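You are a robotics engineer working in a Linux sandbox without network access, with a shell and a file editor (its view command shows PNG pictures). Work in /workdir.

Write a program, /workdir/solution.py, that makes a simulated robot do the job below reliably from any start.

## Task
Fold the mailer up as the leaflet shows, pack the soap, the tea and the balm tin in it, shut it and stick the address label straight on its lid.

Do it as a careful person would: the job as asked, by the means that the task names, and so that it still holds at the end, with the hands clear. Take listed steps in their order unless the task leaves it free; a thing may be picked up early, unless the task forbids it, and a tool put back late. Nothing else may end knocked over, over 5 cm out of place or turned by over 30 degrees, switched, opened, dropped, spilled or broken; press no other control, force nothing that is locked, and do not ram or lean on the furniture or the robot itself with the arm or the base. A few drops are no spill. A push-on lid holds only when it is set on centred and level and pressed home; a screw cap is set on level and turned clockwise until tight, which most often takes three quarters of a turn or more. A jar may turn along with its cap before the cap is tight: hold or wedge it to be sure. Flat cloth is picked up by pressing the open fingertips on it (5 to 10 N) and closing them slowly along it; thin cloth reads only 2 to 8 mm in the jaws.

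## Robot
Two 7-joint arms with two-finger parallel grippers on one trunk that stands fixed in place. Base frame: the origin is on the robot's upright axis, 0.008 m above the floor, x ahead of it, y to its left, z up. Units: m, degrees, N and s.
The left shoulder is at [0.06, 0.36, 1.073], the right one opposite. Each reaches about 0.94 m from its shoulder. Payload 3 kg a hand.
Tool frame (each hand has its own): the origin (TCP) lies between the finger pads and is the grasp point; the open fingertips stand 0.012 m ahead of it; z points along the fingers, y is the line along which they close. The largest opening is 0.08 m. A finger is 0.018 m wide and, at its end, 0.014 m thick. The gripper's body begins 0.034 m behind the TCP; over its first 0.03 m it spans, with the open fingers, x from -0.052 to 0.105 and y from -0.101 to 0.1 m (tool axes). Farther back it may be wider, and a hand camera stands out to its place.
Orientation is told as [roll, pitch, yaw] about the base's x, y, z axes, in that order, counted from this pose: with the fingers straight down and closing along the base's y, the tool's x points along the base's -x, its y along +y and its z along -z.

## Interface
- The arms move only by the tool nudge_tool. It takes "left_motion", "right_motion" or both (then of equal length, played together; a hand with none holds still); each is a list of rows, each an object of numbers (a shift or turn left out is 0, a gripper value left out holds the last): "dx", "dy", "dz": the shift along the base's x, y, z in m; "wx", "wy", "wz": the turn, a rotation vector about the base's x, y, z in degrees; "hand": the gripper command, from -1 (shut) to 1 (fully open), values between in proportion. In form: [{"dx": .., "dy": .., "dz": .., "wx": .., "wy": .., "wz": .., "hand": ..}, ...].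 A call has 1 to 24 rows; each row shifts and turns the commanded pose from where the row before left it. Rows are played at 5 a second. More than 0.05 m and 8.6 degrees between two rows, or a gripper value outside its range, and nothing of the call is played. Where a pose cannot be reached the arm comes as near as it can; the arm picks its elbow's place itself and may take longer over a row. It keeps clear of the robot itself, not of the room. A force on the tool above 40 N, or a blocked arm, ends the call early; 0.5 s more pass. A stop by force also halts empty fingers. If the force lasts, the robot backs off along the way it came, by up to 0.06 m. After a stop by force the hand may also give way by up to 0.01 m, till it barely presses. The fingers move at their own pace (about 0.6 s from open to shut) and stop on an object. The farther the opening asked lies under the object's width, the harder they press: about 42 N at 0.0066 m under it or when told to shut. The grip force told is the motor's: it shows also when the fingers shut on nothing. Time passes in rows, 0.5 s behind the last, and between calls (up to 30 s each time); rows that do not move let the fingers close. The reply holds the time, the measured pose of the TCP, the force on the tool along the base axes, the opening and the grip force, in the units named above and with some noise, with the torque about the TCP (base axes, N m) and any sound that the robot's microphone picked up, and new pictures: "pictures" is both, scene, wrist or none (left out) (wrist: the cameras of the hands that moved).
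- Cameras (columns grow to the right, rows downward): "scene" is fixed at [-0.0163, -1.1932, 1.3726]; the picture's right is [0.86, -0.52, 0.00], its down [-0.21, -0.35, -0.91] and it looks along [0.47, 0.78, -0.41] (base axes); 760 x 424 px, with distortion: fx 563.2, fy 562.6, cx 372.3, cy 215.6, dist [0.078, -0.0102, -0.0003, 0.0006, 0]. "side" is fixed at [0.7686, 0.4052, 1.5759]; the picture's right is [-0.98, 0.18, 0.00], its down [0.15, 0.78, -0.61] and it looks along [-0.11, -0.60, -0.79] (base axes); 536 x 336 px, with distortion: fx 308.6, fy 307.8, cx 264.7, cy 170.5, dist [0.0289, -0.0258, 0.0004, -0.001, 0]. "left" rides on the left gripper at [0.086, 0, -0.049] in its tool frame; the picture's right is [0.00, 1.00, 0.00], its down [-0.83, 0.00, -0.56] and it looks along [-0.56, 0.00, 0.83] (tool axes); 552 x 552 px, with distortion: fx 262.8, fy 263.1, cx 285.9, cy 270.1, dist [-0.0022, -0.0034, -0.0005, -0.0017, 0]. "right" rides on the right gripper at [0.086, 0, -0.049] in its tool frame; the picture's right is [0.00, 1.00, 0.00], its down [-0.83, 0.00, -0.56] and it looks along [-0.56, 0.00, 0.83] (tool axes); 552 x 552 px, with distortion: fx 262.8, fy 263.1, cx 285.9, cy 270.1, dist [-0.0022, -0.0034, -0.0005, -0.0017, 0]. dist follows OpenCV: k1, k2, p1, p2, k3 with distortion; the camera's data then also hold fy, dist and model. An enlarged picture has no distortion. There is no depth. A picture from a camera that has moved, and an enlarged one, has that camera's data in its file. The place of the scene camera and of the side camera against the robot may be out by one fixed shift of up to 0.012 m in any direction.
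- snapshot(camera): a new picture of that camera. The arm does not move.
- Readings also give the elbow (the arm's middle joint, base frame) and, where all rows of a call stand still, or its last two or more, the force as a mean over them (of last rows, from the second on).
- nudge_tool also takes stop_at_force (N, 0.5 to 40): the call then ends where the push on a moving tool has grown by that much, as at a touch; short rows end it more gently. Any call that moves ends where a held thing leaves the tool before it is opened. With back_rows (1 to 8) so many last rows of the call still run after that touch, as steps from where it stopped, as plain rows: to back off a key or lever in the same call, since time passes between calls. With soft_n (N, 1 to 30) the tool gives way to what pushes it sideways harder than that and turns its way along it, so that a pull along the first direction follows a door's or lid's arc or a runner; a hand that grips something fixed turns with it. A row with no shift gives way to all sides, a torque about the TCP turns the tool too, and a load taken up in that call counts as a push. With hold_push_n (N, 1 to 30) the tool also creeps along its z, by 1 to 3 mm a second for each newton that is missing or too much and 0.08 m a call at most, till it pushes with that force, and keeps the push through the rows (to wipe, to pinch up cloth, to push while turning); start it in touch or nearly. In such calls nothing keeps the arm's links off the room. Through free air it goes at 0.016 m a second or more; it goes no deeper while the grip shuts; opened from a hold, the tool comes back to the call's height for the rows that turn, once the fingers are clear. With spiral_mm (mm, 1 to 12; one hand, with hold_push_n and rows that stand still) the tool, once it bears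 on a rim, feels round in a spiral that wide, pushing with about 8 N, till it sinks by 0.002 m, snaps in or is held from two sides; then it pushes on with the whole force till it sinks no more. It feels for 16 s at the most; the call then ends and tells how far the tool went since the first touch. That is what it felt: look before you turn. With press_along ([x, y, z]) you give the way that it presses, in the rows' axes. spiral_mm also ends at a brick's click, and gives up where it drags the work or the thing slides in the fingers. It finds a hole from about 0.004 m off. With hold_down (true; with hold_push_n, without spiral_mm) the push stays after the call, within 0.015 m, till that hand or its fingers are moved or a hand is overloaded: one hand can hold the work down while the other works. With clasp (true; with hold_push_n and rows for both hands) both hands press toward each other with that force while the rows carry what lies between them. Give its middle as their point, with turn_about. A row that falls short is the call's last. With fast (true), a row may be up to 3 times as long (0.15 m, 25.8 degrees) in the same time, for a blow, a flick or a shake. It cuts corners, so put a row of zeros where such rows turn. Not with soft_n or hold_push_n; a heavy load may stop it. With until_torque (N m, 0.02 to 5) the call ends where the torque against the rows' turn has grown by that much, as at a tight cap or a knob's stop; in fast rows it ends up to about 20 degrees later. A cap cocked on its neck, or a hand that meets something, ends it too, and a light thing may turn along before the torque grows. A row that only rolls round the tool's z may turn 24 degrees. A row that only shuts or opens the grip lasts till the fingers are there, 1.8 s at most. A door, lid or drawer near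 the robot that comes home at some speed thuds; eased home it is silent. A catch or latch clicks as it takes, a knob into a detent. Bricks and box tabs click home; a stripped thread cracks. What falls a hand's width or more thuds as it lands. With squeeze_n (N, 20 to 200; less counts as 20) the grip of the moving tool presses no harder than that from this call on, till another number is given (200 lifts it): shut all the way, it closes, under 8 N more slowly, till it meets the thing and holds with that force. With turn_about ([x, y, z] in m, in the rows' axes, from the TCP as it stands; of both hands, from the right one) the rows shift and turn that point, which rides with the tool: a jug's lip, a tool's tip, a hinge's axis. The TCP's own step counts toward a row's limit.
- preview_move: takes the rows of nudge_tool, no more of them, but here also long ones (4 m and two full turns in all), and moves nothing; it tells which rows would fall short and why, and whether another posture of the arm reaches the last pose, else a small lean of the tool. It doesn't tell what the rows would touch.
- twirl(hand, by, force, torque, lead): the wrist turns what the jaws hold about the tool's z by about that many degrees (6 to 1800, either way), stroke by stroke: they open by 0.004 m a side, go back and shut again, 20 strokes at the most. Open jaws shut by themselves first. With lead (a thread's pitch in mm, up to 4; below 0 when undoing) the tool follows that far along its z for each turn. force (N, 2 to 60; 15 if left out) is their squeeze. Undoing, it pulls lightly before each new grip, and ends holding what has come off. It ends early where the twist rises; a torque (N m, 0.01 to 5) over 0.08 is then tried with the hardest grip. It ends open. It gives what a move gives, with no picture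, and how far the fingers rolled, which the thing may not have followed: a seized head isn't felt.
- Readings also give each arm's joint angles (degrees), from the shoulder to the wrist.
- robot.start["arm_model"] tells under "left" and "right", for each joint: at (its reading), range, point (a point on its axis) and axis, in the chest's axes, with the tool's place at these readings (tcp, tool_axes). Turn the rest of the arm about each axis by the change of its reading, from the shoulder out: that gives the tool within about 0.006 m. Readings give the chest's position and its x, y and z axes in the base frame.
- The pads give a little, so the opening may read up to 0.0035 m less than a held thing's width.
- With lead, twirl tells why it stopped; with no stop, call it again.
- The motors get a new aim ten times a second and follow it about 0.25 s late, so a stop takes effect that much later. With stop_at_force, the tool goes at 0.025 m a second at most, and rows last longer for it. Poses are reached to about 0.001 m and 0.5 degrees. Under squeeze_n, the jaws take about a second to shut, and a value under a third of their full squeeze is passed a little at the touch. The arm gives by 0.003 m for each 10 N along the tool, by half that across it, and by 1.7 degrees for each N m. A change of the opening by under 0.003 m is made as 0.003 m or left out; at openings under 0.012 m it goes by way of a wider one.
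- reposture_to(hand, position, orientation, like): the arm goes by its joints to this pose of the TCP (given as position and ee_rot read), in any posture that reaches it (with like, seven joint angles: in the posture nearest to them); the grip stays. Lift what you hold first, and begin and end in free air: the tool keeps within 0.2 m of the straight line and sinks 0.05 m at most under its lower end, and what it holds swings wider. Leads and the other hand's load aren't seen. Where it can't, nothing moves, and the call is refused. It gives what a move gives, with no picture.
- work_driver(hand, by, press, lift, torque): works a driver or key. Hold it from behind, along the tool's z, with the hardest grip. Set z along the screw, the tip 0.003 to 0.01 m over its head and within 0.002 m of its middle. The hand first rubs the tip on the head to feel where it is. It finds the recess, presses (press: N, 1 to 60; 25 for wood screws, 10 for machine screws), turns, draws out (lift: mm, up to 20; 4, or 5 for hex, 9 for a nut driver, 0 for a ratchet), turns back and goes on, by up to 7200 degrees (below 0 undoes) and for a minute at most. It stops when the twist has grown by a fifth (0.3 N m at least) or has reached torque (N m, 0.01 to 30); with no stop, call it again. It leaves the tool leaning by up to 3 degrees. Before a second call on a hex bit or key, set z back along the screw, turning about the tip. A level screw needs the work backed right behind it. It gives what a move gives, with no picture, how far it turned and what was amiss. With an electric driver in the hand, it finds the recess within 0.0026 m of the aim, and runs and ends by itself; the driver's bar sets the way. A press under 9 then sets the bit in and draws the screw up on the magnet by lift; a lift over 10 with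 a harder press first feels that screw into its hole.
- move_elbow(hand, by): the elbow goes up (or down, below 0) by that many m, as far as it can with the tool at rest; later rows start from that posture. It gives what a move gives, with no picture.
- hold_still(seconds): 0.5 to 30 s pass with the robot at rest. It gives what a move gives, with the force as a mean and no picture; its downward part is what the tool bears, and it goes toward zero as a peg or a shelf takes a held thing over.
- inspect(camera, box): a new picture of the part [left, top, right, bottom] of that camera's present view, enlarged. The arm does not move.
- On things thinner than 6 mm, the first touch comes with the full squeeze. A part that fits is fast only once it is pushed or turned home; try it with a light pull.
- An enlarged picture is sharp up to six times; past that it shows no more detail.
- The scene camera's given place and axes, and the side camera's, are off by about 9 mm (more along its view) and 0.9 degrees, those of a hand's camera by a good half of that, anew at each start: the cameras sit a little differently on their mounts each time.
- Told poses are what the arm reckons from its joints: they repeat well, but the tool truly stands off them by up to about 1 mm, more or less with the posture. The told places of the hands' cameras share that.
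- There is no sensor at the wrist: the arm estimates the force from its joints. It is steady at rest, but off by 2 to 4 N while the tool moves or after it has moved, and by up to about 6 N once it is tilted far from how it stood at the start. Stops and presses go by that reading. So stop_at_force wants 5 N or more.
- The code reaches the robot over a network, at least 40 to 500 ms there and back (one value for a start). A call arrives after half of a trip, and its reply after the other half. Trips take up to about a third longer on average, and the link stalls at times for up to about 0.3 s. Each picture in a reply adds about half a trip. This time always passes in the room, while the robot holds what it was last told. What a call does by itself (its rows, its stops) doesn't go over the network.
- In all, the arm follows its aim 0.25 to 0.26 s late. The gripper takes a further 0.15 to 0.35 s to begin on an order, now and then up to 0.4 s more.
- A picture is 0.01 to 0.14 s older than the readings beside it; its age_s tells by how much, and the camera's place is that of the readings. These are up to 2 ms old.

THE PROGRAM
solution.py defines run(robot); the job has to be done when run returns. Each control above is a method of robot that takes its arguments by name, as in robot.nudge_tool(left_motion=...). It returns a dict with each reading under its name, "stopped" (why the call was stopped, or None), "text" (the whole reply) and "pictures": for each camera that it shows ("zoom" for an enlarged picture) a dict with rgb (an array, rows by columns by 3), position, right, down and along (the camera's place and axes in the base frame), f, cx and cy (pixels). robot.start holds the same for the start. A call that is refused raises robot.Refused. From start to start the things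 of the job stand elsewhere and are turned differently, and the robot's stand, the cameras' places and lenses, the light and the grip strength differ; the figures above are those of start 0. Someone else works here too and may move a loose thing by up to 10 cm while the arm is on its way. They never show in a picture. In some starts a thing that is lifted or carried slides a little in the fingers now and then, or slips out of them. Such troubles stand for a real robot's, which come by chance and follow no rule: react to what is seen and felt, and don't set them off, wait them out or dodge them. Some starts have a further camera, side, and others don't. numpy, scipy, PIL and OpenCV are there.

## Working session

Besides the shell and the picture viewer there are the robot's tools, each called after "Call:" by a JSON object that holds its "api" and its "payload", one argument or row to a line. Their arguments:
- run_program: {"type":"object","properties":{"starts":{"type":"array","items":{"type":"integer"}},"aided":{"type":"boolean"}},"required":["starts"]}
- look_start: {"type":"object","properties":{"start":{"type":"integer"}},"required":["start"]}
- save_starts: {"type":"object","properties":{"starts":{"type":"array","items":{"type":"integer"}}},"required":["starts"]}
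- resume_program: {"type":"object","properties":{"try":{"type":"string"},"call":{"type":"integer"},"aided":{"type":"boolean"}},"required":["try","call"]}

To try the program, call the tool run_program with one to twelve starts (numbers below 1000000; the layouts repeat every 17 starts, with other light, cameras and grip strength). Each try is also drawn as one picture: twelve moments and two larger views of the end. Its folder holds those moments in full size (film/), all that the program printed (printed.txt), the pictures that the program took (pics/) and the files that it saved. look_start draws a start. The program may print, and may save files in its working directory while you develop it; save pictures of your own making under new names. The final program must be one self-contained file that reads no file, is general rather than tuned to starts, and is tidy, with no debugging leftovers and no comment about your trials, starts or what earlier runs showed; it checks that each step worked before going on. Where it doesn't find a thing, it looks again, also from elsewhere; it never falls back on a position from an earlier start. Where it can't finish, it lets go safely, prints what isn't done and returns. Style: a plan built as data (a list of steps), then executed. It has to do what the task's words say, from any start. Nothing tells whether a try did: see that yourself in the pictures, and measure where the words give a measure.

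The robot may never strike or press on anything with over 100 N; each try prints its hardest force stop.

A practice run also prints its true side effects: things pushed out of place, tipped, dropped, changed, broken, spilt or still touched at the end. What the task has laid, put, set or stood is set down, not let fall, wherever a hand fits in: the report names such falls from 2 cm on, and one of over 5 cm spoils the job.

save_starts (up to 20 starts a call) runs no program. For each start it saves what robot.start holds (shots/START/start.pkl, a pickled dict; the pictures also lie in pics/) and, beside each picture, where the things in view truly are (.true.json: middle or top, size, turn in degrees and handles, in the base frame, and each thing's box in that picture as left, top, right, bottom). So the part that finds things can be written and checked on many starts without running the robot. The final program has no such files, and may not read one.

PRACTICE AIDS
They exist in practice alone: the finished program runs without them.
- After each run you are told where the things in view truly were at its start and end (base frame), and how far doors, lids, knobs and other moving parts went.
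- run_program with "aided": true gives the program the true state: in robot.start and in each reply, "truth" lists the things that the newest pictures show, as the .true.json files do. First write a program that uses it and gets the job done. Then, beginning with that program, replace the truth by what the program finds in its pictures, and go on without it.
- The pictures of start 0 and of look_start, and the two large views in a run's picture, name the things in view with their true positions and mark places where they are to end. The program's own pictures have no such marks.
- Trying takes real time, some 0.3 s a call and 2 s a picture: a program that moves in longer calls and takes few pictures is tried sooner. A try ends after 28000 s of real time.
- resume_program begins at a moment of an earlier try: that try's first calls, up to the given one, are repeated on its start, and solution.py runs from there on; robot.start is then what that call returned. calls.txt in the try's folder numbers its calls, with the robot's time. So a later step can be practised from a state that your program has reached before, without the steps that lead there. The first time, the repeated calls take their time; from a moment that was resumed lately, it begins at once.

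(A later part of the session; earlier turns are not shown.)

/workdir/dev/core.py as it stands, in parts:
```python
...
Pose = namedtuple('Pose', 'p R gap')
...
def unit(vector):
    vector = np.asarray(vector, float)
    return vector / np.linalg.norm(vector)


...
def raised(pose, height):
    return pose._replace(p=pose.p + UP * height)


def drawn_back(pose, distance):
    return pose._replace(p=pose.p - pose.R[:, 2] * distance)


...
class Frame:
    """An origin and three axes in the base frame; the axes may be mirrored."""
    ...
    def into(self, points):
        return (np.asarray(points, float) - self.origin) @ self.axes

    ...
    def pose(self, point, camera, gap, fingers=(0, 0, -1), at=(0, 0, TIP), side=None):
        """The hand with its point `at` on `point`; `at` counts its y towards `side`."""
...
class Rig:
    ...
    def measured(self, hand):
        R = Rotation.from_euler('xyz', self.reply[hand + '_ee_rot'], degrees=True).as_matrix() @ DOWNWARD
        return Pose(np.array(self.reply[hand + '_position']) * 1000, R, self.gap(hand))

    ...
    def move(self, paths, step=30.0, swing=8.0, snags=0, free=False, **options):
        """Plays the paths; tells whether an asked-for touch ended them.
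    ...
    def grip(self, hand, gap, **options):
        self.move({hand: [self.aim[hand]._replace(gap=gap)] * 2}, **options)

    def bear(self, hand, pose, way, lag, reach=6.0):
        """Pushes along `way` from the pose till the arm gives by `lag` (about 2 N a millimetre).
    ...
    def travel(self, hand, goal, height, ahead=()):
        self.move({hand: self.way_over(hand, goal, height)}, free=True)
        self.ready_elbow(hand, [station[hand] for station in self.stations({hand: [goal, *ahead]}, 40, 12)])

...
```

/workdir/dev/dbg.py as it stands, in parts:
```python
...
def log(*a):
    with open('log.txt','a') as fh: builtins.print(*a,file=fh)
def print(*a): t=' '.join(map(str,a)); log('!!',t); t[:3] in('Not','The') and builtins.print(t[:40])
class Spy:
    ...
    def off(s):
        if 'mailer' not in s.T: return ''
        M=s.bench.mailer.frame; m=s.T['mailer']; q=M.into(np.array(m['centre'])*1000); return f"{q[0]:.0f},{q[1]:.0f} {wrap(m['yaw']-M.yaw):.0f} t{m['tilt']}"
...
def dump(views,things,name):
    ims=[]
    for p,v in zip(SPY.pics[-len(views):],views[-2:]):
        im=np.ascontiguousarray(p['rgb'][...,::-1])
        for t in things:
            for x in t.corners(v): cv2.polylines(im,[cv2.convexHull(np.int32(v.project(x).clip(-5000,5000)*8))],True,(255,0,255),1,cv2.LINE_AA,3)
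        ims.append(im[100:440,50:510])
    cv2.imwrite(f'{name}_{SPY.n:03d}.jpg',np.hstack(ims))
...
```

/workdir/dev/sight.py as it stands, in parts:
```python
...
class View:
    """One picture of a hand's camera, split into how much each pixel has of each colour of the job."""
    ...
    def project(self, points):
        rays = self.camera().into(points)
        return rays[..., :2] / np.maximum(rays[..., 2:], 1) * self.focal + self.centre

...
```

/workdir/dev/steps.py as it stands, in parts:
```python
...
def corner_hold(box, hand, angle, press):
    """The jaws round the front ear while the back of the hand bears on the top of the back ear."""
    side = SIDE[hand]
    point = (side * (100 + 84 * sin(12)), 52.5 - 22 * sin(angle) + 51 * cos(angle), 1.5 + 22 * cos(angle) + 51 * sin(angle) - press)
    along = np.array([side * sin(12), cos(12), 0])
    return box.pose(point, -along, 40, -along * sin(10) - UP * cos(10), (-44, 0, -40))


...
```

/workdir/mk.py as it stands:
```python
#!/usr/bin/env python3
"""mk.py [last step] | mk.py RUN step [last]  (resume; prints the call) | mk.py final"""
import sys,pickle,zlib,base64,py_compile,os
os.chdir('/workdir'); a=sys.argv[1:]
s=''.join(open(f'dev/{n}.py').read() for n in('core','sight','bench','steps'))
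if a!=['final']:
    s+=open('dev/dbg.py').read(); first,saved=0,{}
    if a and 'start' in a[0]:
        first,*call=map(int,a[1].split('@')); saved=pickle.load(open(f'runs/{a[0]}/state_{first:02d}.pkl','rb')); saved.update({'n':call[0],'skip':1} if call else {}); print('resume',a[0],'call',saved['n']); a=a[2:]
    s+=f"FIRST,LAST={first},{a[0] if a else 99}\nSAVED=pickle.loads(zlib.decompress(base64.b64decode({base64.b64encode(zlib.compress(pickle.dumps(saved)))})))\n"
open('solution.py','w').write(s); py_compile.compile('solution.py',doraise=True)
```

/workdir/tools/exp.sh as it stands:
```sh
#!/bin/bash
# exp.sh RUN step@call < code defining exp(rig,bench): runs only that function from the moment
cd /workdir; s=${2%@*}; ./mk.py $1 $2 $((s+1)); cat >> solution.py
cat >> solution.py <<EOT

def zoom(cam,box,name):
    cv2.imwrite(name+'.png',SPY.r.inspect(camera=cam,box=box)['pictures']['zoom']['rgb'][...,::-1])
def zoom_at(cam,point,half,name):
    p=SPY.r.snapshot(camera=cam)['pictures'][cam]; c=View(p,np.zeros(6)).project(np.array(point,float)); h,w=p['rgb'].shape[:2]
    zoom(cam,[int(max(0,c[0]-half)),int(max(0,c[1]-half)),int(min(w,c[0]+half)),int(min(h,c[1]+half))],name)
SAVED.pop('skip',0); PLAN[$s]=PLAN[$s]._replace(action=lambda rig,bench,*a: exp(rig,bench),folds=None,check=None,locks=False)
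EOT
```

View /tmp/m.png

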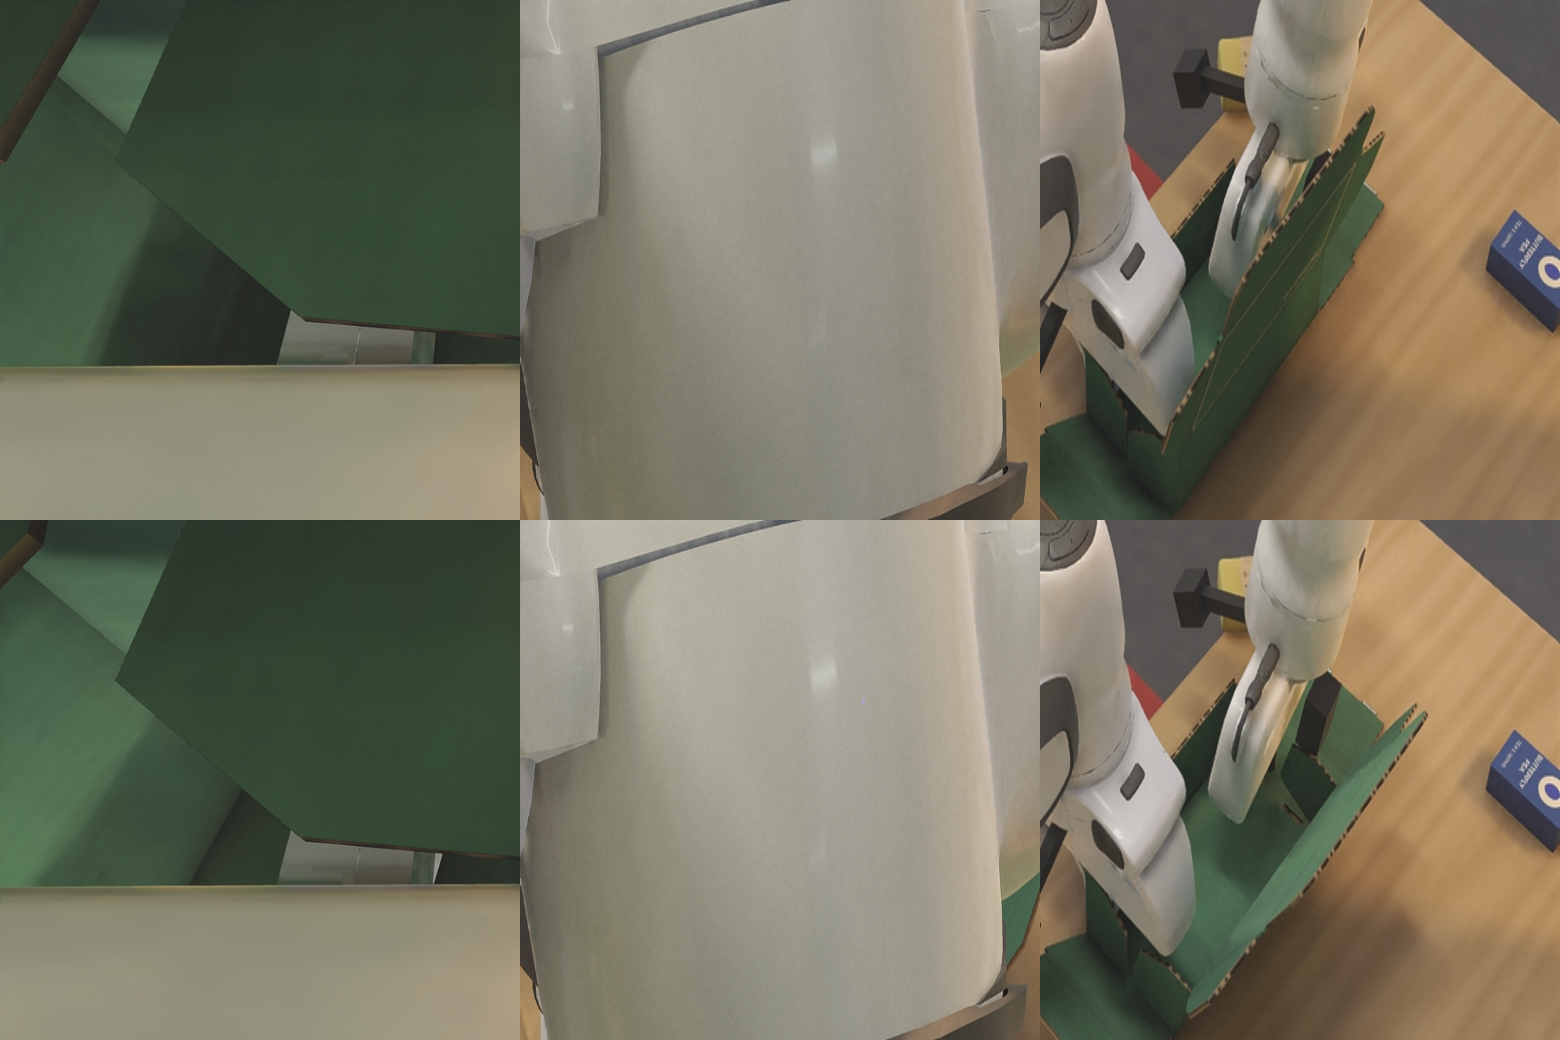

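```bash
cd /workdir && tools/exp.sh 093_start25 13@234 <<'EOF'
def cam_pose(place,target,up=(0,0,1)):
    z=unit(np.subtract(target,place)); x=unit(np.cross(z,up)); C=np.column_stack([x,np.cross(z,x),z])
    T=np.array([[0,1,0],[-.829,0,-.559],[-.559,0,.829]]).T; R=C@T.T; R=Rotation.from_matrix(R).as_matrix()
    return Pose(np.array(place)-R@(86,0,-49),R,80)
def exp(rig,bench):
    box=bench.mailer.frame; P=box.out((-100,30,55))
    rig.aim['left']=corner_hold(box,'left',90,5); rig.grip('left',0)
    rig.grip('right',30); rig.move({'right':drawn_back(rig.aim['right'],70)})
    rig.travel('right',cam_pose(box.out((190,-10,170)),box.out((-100,15,-40))),bench.height+130)
    log(rig.measured('left')); pickle.dump((tuple(rig.measured('left')),box.origin,box.axes,bench.mounts,SPY.r.snapshot(camera='right')['pictures']['right']),open('d.pkl','wb'))
    zoom_at('right',P,55,'z_a')
    rig.grip('left',40); rig.move({'left':raised(rig.aim['left'],120)})
    out=[]
    for i,(cam,fing) in enumerate((((0,-1,0),(0,0,-1)),((-.7,-.7,0),(0,0,-1)),((-1,0,0),(0,0,-1)))):
        rig.travel('left',box.pose((-120,-60,150),cam,0,fing,(0,0,0)),bench.height+150)
        p=SPY.r.snapshot(camera='right')['pictures']['right']; m=rig.measured('left'); c=View(p,np.zeros(6)).project(m.p+m.R@(-25,0,-35))
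        z=SPY.r.inspect(camera='right',box=[int(c[0]-55),int(c[1]-55),int(c[0]+55),int(c[1]+55)])['pictures']['zoom']; out.append((tuple(m),z)); cv2.imwrite(f'z_b{i}.png',z['rgb'][...,::-1])
    pickle.dump(out,open('e.pkl','wb'))
EOF
```

```text
resume 093_start25 call 234
```

Call:
{"api": "resume_program", "payload": {
  "try": "093_start25",
  "call": 234,
  "aided": true
}}

```text
start 25: the program ran to its end; ended at 488 s after 25 calls; force stops 0; side effects: order box right inner is still touched; order soap was dropped, not set down; soap was let fall 5 cm into its place; picture: runs/095_start25/film.png
truly, at the start (base frame, m): mailer middle [0.625, -0.158, 0.744], turned -55.0 degrees; soap middle [0.538, 0.168, 0.753], turned -120.0 degrees; mailer inside top [0.629, -0.156, 0.745], turned -55.0 degrees; tea middle [0.708, 0.154, 0.753], turned -131.0 degrees; balm tin middle [0.601, -0.423, 0.753], turned -12.0 degrees; address label middle [0.783, -0.531, 0.817], turned -67.0 degrees; mailer left inner wall middle [0.514, -0.001, 0.744], turned to -0.0 degrees (shut 90.0, open 0.0); mailer left wall top middle [0.532, -0.026, 0.744], turned to -0.0 degrees (shut 90.0, open 0.0); mailer left back ear middle [0.619, -0.013, 0.744], turned to 0.0 degrees (shut 90.0, open 0.0); mailer left outer wall middle [0.55, -0.051, 0.744], turned to -0.0 degrees (shut 90.0, open 0.0); mailer left lid wing middle [0.691, 0.025, 0.744], turned to 0.0 degrees (shut 90.0, open 0.0); mailer left front ear middle [0.49, -0.103, 0.744], turned to -0.0 degrees (shut 90.0, open 0.0); mailer front wall middle [0.56, -0.204, 0.744], turned to 0.0 degrees (shut 90.0, open 0.0); mailer right front ear middle [0.632, -0.304, 0.744], turned to -0.0 degrees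 (shut 90.0, open 0.0); mailer back wall middle [0.691, -0.112, 0.744], turned to -0.0 degrees (shut 90.0, open 0.0); mailer lid middle [0.755, -0.067, 0.744], turned to -0.0 degrees (shut 90.0, open 0.0)
truly, at the end (base frame, m): mailer middle [0.562, 0.001, 0.744], turned -95.0 degrees; soap middle [0.464, 0.229, 0.753], turned -139.0 degrees; mailer inside top [0.566, 0.0, 0.745], turned -95.0 degrees; tea middle [0.771, 0.245, 0.753], turned -96.0 degrees; balm tin middle [0.601, -0.423, 0.753], turned -12.0 degrees; address label middle [0.783, -0.531, 0.817], turned -67.0 degrees; mailer right wall top middle [0.549, -0.159, 0.76], turned to -1.6 degrees (shut 90.0, open 0.0); mailer right front ear middle [0.513, -0.096, 0.776], turned to 89.2 degrees (shut 90.0, open 0.0); mailer right inner wall middle [0.547, -0.188, 0.767], turned to -1.3 degrees (shut 90.0, open 0.0); mailer right outer wall middle [0.551, -0.129, 0.752], turned to 16.1 degrees (shut 90.0, open 0.0); mailer right back ear middle [0.596, -0.107, 0.777], turned to 79.7 degrees (shut 90.0, open 0.0); mailer left front ear middle [0.529, 0.108, 0.776], turned to 78.1 degrees (shut 90.0, open 0.0); mailer right lid wing middle [0.661, -0.12, 0.834], turned to -1.4 degrees (shut 90.0, open 0.0); mailer left back ear middle [0.613, 0.1, 0.777], turned to 80.9 degrees (shut 90.0, open 0.0); mailer left outer wall middle [0.573, 0.131, 0.744], turned to 0.0 degrees (shut 90.0, open 0.0); mailer front wall middle [0.5, 0.006, 0.769], turned to 68.4 degrees (shut 90.0, open 0.0)
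truly, parts that move: mailer left inner wall turns from 90 (shut) to 0 (open) degrees: -0 at the start, -0 to -0 on the way, -0 at the end; mailer left wall top turns from 90 (shut) to 0 (open) degrees: -0 at the start, -0 to 0.1 on the way, 0.1 at the end; mailer left back ear turns from 90 (shut) to 0 (open) degrees: 0 at the start, 0 to 91.6 on the way, 80.9 at the end; mailer left outer wall turns from 90 (shut) to 0 (open) degrees: -0 at the start, -0 to 0.2 on the way, 0 at the end; mailer left lid wing turns from 90 (shut) to 0 (open) degrees: 0 at the start, -1.3 to 0 on the way, -1.3 at the end; mailer left front ear turns from 90 (shut) to 0 (open) degrees: -0 at the start, -0 to 89.1 on the way, 78.1 at the end; mailer front wall turns from 90 (shut) to 0 (open) degrees: 0 at the start, 0 to 90.1 on the way, 68.4 at the end; mailer right front ear turns from 90 (shut) to 0 (open) degrees: -0 at the start, -0 to 89.2 on the way, 89.2 at the end
Not done: bend the left side up; lock th
```

```bash
cd /workdir && python - <<'EOF'
import cv2,glob,numpy as np
fs=sorted(glob.glob('/workdir/runs/095_start25/z_*'))
ims=[cv2.resize(cv2.imread(f),(560,560)) for f in fs]; ims+= [ims[0]*0]*(4-len(ims))
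cv2.imwrite('/tmp/m.png',np.uint8(255*(np.vstack([np.hstack(ims[:2]),np.hstack(ims[2:])])/255)**.7))
EOF
```

```text
(no output)
```

View /tmp/m.png

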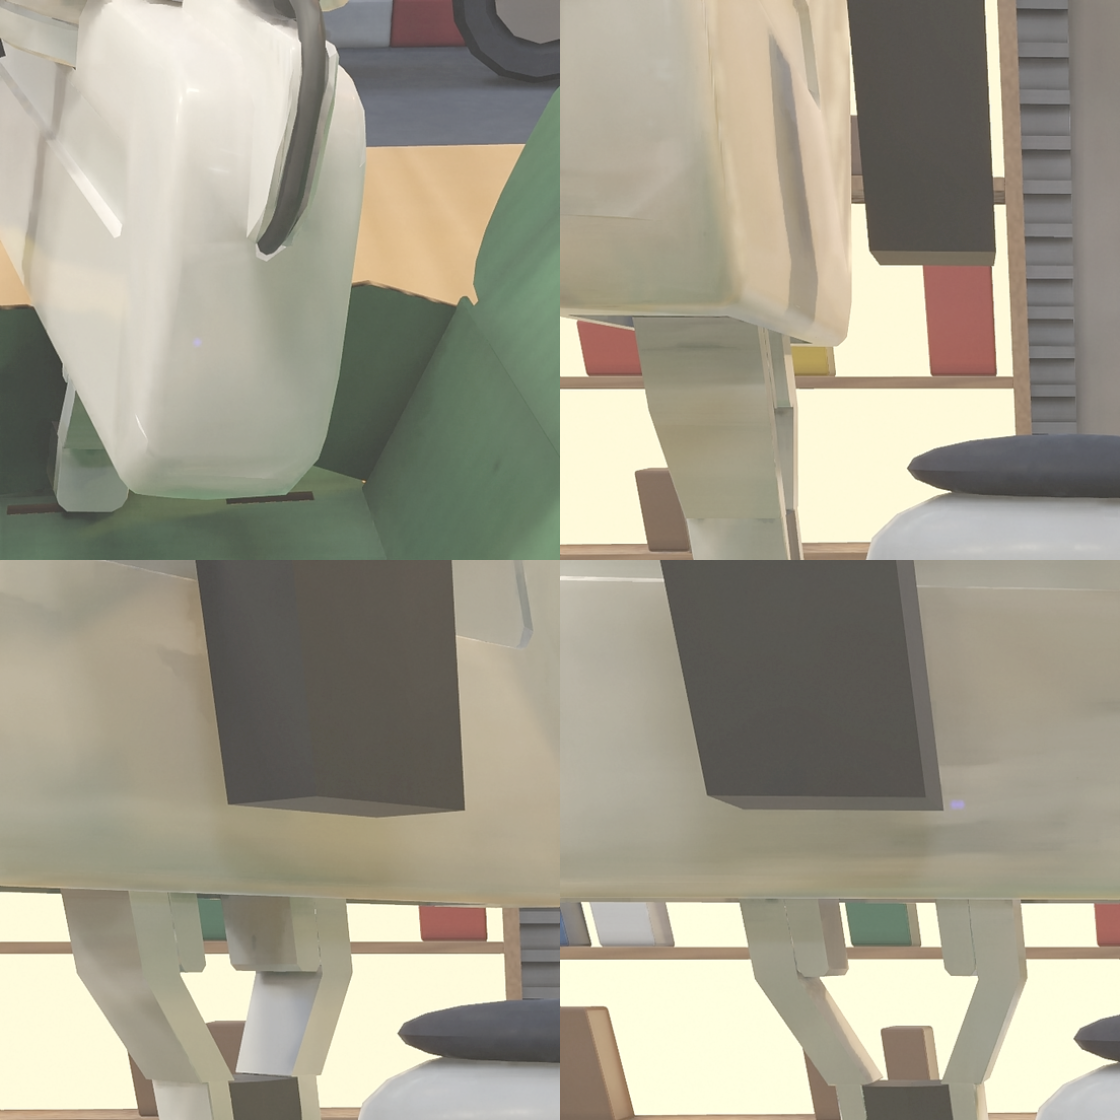

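```bash
cd /workdir && cat > /tmp/t.py <<'EOF'
exec(open('/workdir/dev/off.py').read())
from scipy.optimize import least_squares
E=pickle.load(open('runs/095_start25/e.pkl','rb')); D=pickle.load(open('runs/095_start25/d.pkl','rb'))
obs=[[(310,251),(436,251),(317,265),(435,265)],[(229,244),(317,236),(465,250),(377,257)],[(147,235),(366,237),(383,250),(183,249)]]
def f(q):
    r=[]
    for (m,z),o in zip(E,obs):
        v=View(z,D[3]['right']); k=560/z['rgb'].shape[0]
        P=np.array([(x,y,q[4]) for x in q[:2] for y in q[2:4]]); px=v.project(m[0]+P@m[1].T)*k
        for a in o: d=px-a; r+=list(d[np.argmin(np.linalg.norm(d,axis=1))])
    return r
s=least_squares(f,[-52,-33,-15,15,-44]); print(s.x,np.round(s.fun))
box=Frame(D[1],D[2]); m=D[0]
print(box.into(m[0]+np.array([(x,y,s.x[4]) for x in s.x[:2] for y in s.x[2:4]])@m[1].T), box.into(m[0]))
EOF
python /tmp/t.py
```

```text
[-52.3 -30.3 -15.5  16.3 -42.3] [-1. -1.  0.  0.  2. -2. -1. -1. -0.  1.  1.  1.  1.  1. -0.  0. -0. -0. -1.  1.  0.  0. -0. -1.]
[[-104.1   41.8   49.7]
 [-135.2   35.3   49.7]
 [ -99.6   20.7   53.5]
 [-130.7   14.1   53.5]] [-107.1  -18.9   17.1]
```

```bash
cd /workdir
grep -H 'left the tool' runs/09[0-3]*/log.txt | grep -i 'set_down\|pack\|pick\|label' | cut -c1-150; grep -H 'pick_up/grip' runs/09[0-3]*/log.txt | awk '{print $NF}' | sort | uniq -c | xargs; cat dev/fake.py | sed -n 1,80p | cut -c1-220 | grep -n -i 'clear\|dist\|hull' 
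```

```text
runs/092_start20/log.txt: 342 pack/travel  |1,-2 -1 t0|| >>stopped in row 12 (right hand): the held thing left the tool; the commanded pose is now the
runs/093_start25/log.txt: 29 set_down/travel  |-0,-0 -0 t0|| >>stopped in row 5 (left hand): the held thing left the tool; the commanded pose is now t
1 g0.0 1 g40.1 1 g40.2 1 g40.4 8 g40.6 1 g40.7 5 g40.8 1 g41.0 4 g46.1 1 g46.2 2 g46.3 3 g46.4 1 g46.5 1 g46.6 12 g49.6 2 g49.7 2 g49.8 1 g49.9 1 g50.0
1:# offline stand-in robot (kinematics only): FakeRobot() for Rig; .report() lists ease / clearances per step
12:    return min(99,t.query((b.p+C@b.R.T-a.p)@a.R,distance_upper_bound=60)[0].min())
```

```bash
cd /workdir && sed -n 305,334p runs/093_start17/log.txt | cut -c1-150; grep -H -A3 'SETTLE label' runs/09[0-3]*/log.txt | grep 'pinch' | cut -c1-120; grep -H '!!' runs/09[12]*/log.txt | grep -v 'Not done\|The mailer is' | cut -c6-130
```

```text
 481 shut_lid Lid=64 |2,1 -0 t0||2,3,4 
 482 shut_lid Lid=68 Tk=104 |2,2 -0 t0||2,-0,16 
 483 shut_lid Lid=74 |2,0 -0 t0||2,-0,6 
 484 shut_lid Lid=78 Tk=100 |2,0 -0 t0||0,2,8 
 487 shut_lid Lid=92 Tk=88 |2,0 -0 t0|| 
 490 LOOK 0.86 off -0,-0 0 t0 LW=92(95) Lid=93 RW=93 Tk=88
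== 23 stick the label on (call 490)
 493 SETTLE label True 0.99 [ 902. -338.] [-1.7 -0.5]
 497 pinch_board/grip  |-0,-0 0 t0||2,-1,17 g0.3 
!! Could not stick the label on: the right hand missed the label.
 498 let_go/grip  |-0,-0 0 t0||2,-1,17 g45.2 
 499 let_go  |-0,-0 0 t0||2,-1,17 
 500 let_go/grip  |-0,-0 0 t0|| g25.2 
 507 LOOK 0.87 off 0,-1 0 t0 LW=92(95) Lid=99(92) RW=93
!! After trying to stick the label on, the label does not show on the lid.
 513 SETTLE label True 1.00 [ 903. -337.] [-1.3 -0. ]
 517 pinch_board/grip  |0,-1 0 t0||2,1,17 g0.3 
!! Could not stick the label on: the right hand missed the label.
 518 let_go/grip  |0,-1 0 t0||2,1,17 g44.7 
 519 let_go  |0,-1 0 t0||2,1,17 
 520 let_go/grip  |0,-1 0 t0|| g25.2 
 527 LOOK 0.88 off -0,-1 0 t0 LW=92(95) Lid=105(92) RW=93
!! After trying to stick the label on, the label does not show on the lid.
 534 SETTLE label True 1.00 [ 901. -336.] [-2.1 -0.6]
 539 pinch_board/grip  |-0,-1 0 t0|| g0.2 >>stopped in row 1 (right hand): the force on the tool passed its limit at 40 N (the readings are from after
!! Could not stick the label on: stopped in row 1 (right hand): the force on the tool passed its limit at 40 N (the readings are from after the stop);
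 540 let_go/grip  |-0,-1 0 t0|| g45.2 
 542 let_go/grip  |-0,-1 0 t0|| g25.2 
 549 LOOK 0.89 off 0,-1 0 t0 LW=92(95) Lid=105(92) RW=93
!! After trying to stick the label on, the label does not show on the lid.
runs/090_start24/log.txt- 448 pinch_board/grip  |-0,-1 0 t0||0,8,14 g1.9 
runs/092_start19/log.txt- 557 pinch_board/grip  |1,1 0 t0|0,1,14| g0.8 
runs/092_start22/log.txt- 470 pinch_board/grip  |1,-1 0 t0||0,-1,17 g1.9 
runs/093_start17/log.txt- 497 pinch_board/grip  |-0,-0 0 t0||2,-1,17 g0.3 
runs/093_start17/log.txt- 517 pinch_board/grip  |0,-1 0 t0||2,1,17 g0.3 
runs/093_start17/log.txt- 539 pinch_board/grip  |-0,-1 0 t0|| g0.2 >>stopped in row 1 (right hand): the force on the too
runs/093_start23/log.txt- 496 pinch_board/grip  |1,-1 -0 t0||0,-1,13 g2.9 
091_start17/log.txt:!! Could not fold the left ears in: stopped in row 6 (right hand): the force on the tool passed its limit
091_start17/log.txt:!! After trying to fold the left ears in, the left front ear stands at -1 degrees, the left back ear stan
091_start17/log.txt:!! Could not fold the left ears in: stopped in row 6 (right hand): the force on the tool passed its limit
091_start17/log.txt:!! After trying to fold the left ears in, the left front ear stands at -0 degrees, the left back ear stan
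091_start17/log.txt:!! Could not fold the left ears in: stopped in row 6 (right hand): the force on the tool passed its limit
091_start17/log.txt:!! After trying to fold the left ears in, the left front ear stands at 2 degrees, the left back ear stand
091_start18/log.txt:!! Could not move the tea out of the way: something is in the way at the tea.
091_start18/log.txt:!! Could not move the tea out of the way: something is in the way at the tea.
091_start18/log.txt:!! Could not fold the left ears in: stopped in row 6 (right hand): the force on the tool passed its limit
091_start18/log.txt:!! After trying to fold the left ears in, the left back ear stands at 0 degrees.
091_start18/log.txt:!! Could not fold the left ears in: stopped in row 6 (right hand): the force on the tool passed its limit
091_start18/log.txt:!! After trying to fold the left ears in, the left back ear stands at 0 degrees.
091_start18/log.txt:!! Could not fold the left ears in: stopped in row 6 (right hand): the force on the tool passed its limit
091_start18/log.txt:!! After trying to fold the left ears in, the left back ear stands at 0 degrees.
091_start19/log.txt:!! Could not break the back crease: the right arm cannot reach.
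091_start19/log.txt:!! After trying to break the back crease, the back wall stands at 0 degrees.
091_start19/log.txt:!! Could not break the back crease: the right arm cannot reach.
091_start19/log.txt:!! The right hand does not come clear: the right arm cannot reach.
091_start19/log.txt:!! After trying to break the back crease, the back wall stands at -0 degrees.
091_start19/log.txt:!! Could not break the back crease: the right arm cannot reach.
091_start19/log.txt:!! The right hand does not come clear: the right arm cannot reach.
091_start19/log.txt:!! After trying to break the back crease, the back wall stands at -0 degrees.
091_start20/log.txt:!! Could not break the back crease: the right arm cannot reach.
091_start20/log.txt:!! After trying to break the back crease, the back wall stands at 2 degrees.
091_start20/log.txt:!! Could not break the back crease: the right arm cannot reach.
091_start20/log.txt:!! After trying to break the back crease, the back wall stands at 2 degrees.
091_start20/log.txt:!! Could not break the back crease: the right arm cannot reach.
091_start20/log.txt:!! After trying to break the back crease, the back wall stands at 2 degrees.
091_start21/log.txt:!! Could not fold the left ears in: stopped in row 6 (right hand): the force on the tool passed its limit
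091_start21/log.txt:!! After trying to fold the left ears in, the left front ear stands at -1 degrees, the left back ear stan
091_start21/log.txt:!! Could not fold the left ears in: stopped in row 6 (right hand): the force on the tool passed its limit
091_start21/log.txt:!! After trying to fold the left ears in, the left front ear stands at -1 degrees, the left back ear stan
091_start21/log.txt:!! Could not fold the left ears in: stopped in row 6 (right hand): the force on the tool passed its limit
091_start21/log.txt:!! After trying to fold the left ears in, the left front ear stands at -1 degrees, the left back ear stan
091_start22/log.txt:!! Could not move the balm tin out of the way: something is in the way at the balm tin.
091_start22/log.txt:!! After trying to break the back crease, the right arm cannot reach.
091_start22/log.txt:!! After trying to break the back crease, the right arm cannot reach.
091_start22/log.txt:!! Could not break the back crease: stopped in row 13 (left hand): the force on the tool passed its limit
091_start22/log.txt:!! The right hand does not come clear: the right arm cannot reach.
091_start22/log.txt:!! After trying to break the back crease, the right arm cannot reach.
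092_start17/log.txt:!! After trying to bend the left side up, the left outer wall stands at 13 degrees.
092_start17/log.txt:!! After trying to bend the left side up, the left outer wall stands at 12 degrees.
092_start17/log.txt:!! After trying to bend the left side up, the left outer wall stands at 13 degrees.
092_start19/log.txt:!! Could not move the soap out of the way: the soap is not in the hand.
092_start19/log.txt:!! Could not fold the back wall up: stopped in row 5 (right hand): the force on the tool passed its limit
092_start19/log.txt:!! After trying to fold the back wall up, the back wall stands at 16 degrees, the base stands at 14 degre
092_start19/log.txt:!! Could not fold the back wall up: stopped in row 2 (left hand): the force on the tool passed its limit 
092_start19/log.txt:!! After trying to fold the back wall up, the back wall stands at 14 degrees, the base stands at 13 degre
092_start19/log.txt:!! Could not lock the right side: stopped in row 16 (right hand): the force on the tool passed its limit 
092_start19/log.txt:!! After trying to lock the right side, the right outer wall stands at 20 degrees, the front wall stands 
092_start20/log.txt:!! Could not pack the balm tin: the balm tin is not in the hand.
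092_start20/log.txt:!! After trying to pack the balm tin, the balm tin does not show in the box.
092_start20/log.txt:!! Could not fold the left wing: the left arm cannot reach.
092_start20/log.txt:!! After trying to fold the left wing, the left wing stands at 40 degrees.
092_start20/log.txt:!! Could not fold the left wing: the left arm cannot reach.
092_start20/log.txt:!! After trying to fold the left wing, the left wing stands at 36 degrees.
092_start20/log.txt:!! Could not fold the left wing: the left arm cannot reach.
092_start20/log.txt:!! After trying to fold the left wing, the left wing stands at 35 degrees.
```

```bash
cd /workdir && for r in 093_start23 093_start17 092_start22 092_start19 092_start20; do for s in first second; do echo -n "$r $s: "; grep "lock_${s}_side/roll_side" runs/$r/log.txt | tail -n +3 | head -20 | sed -E 's/.*\|([-0-9,]*) g([0-9.]+) *(>>.*(click))?.*/\2(\1)\4/; s/\([-0-9]+,[-0-9]+,/(/; s/\(\)//' | xargs; done; done; sed -n 1,16p dev/fake.py | cut -c1-260
```

```text
093_start23 first: 28.4 21.5 17.7 16.8(2) 9.3(4) 9.3(16) 9.3(22)click 9.3
093_start23 second: 28.7(18) 21.5(18) 18.0(18) 17.4(18) 13.6(18) 12.2(18) 9.3(18) 9.3(17) 9.6(17)click 9.3(17) 40.3(18) 11.6(20) 59.7(20) 28.1(20) 11.3(20) 13.3(19) 15.1(19) 11.9(19) 9.9(18) 9.3(19)
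093_start17 first: 28.2 14.5(1) 12.8 14.5(4) 11.4click 9.5(5) 9.4 9.4(14) 9.4(24) 11.1(-1) 12.6 14.3 9.4 9.4(13) 9.4(23) 9.4(4) 10.7 12.6 14.3 11.2
093_start17 second: 28.7(18) 19.6(16) 16.7(17) 15.3(16) 11.6(16)click 9.7(17) 9.4(16) 9.4(16) 9.4(15) 9.4(16) 40.5(16)
092_start22 first: 28.7 21.3 17.7 17.2 10.4(5) 9.4(5) 9.4(17) 9.4(27) 9.4(5) 10.9(2) 12.8(1) 14.5(-3) 11.4 9.7click 9.4 9.4(11) 9.4(21) 9.4
092_start22 second: 28.2(16) 21.1(17) 17.5(18) 16.5(17) 12.6(17) 10.2(16) 9.4(16) 9.4(16) 9.4(15) 9.4(16) 10.9(16) 12.8(15) 14.6(17) 11.6(16) 9.7(17)click 9.4(16) 9.4(16) 9.4(16) 9.4(16) 40.5(17)
092_start19 first: 28.1 21.6 17.7 16.9 9.4(5) 9.4(16) 9.4(22) 9.4(5) 11.2 13.0 14.8 11.7click 9.9 9.4 9.4(11) 9.4(19) 9.4
092_start19 second: 28.6(15) 21.6(16) 17.7(16) 16.9(16) 13.3(15) 11.2(16) 9.4(16) 9.4(15) 9.4(15)click 9.4(16) 40.3(15)
092_start20 first: 28.2 21.6 17.6 16.6 9.4 9.4(15) 9.6(24)click 9.6 40.4
092_start20 second: 28.0(18) 21.6(17) 18.2(18) 17.8(17) 14.4(17) 10.6(17) 9.4(17) 9.4(17) 9.4(17)click 9.4(17) 40.4(17)
# offline stand-in robot (kinematics only): FakeRobot() for Rig; .report() lists ease / clearances per step
import sys,pickle,functools,traceback,itertools
exec(''.join(open(f'/workdir/dev/{n}.py').read() for n in('off','steps','geo')))
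from scipy.spatial import cKDTree
_cloud=functools.lru_cache(None)(hand_cloud)
def hand_cloud(gap): return _cloud(round(gap/4)*4)
@functools.lru_cache(None)
def _tree(g):
    C=np.vstack(list(_cloud(g).values())); return cKDTree(C),C[::5]
def hands_apart(a,b):
    t,_=_tree(round(a.gap/8)*8); _,C=_tree(round(b.gap/8)*8)
    return min(99,t.query((b.p+C@b.R.T-a.p)@a.R,distance_upper_bound=60)[0].min())
class FakeRobot:
    Refused=ValueError
    def __init__(s,n=15):
        s.start=pickle.load(open(f'/workdir/shots/{n%17}/start.pkl','rb')); s.step=0; s.arm={h:Arm(s.start,h) for h in HANDS}
```

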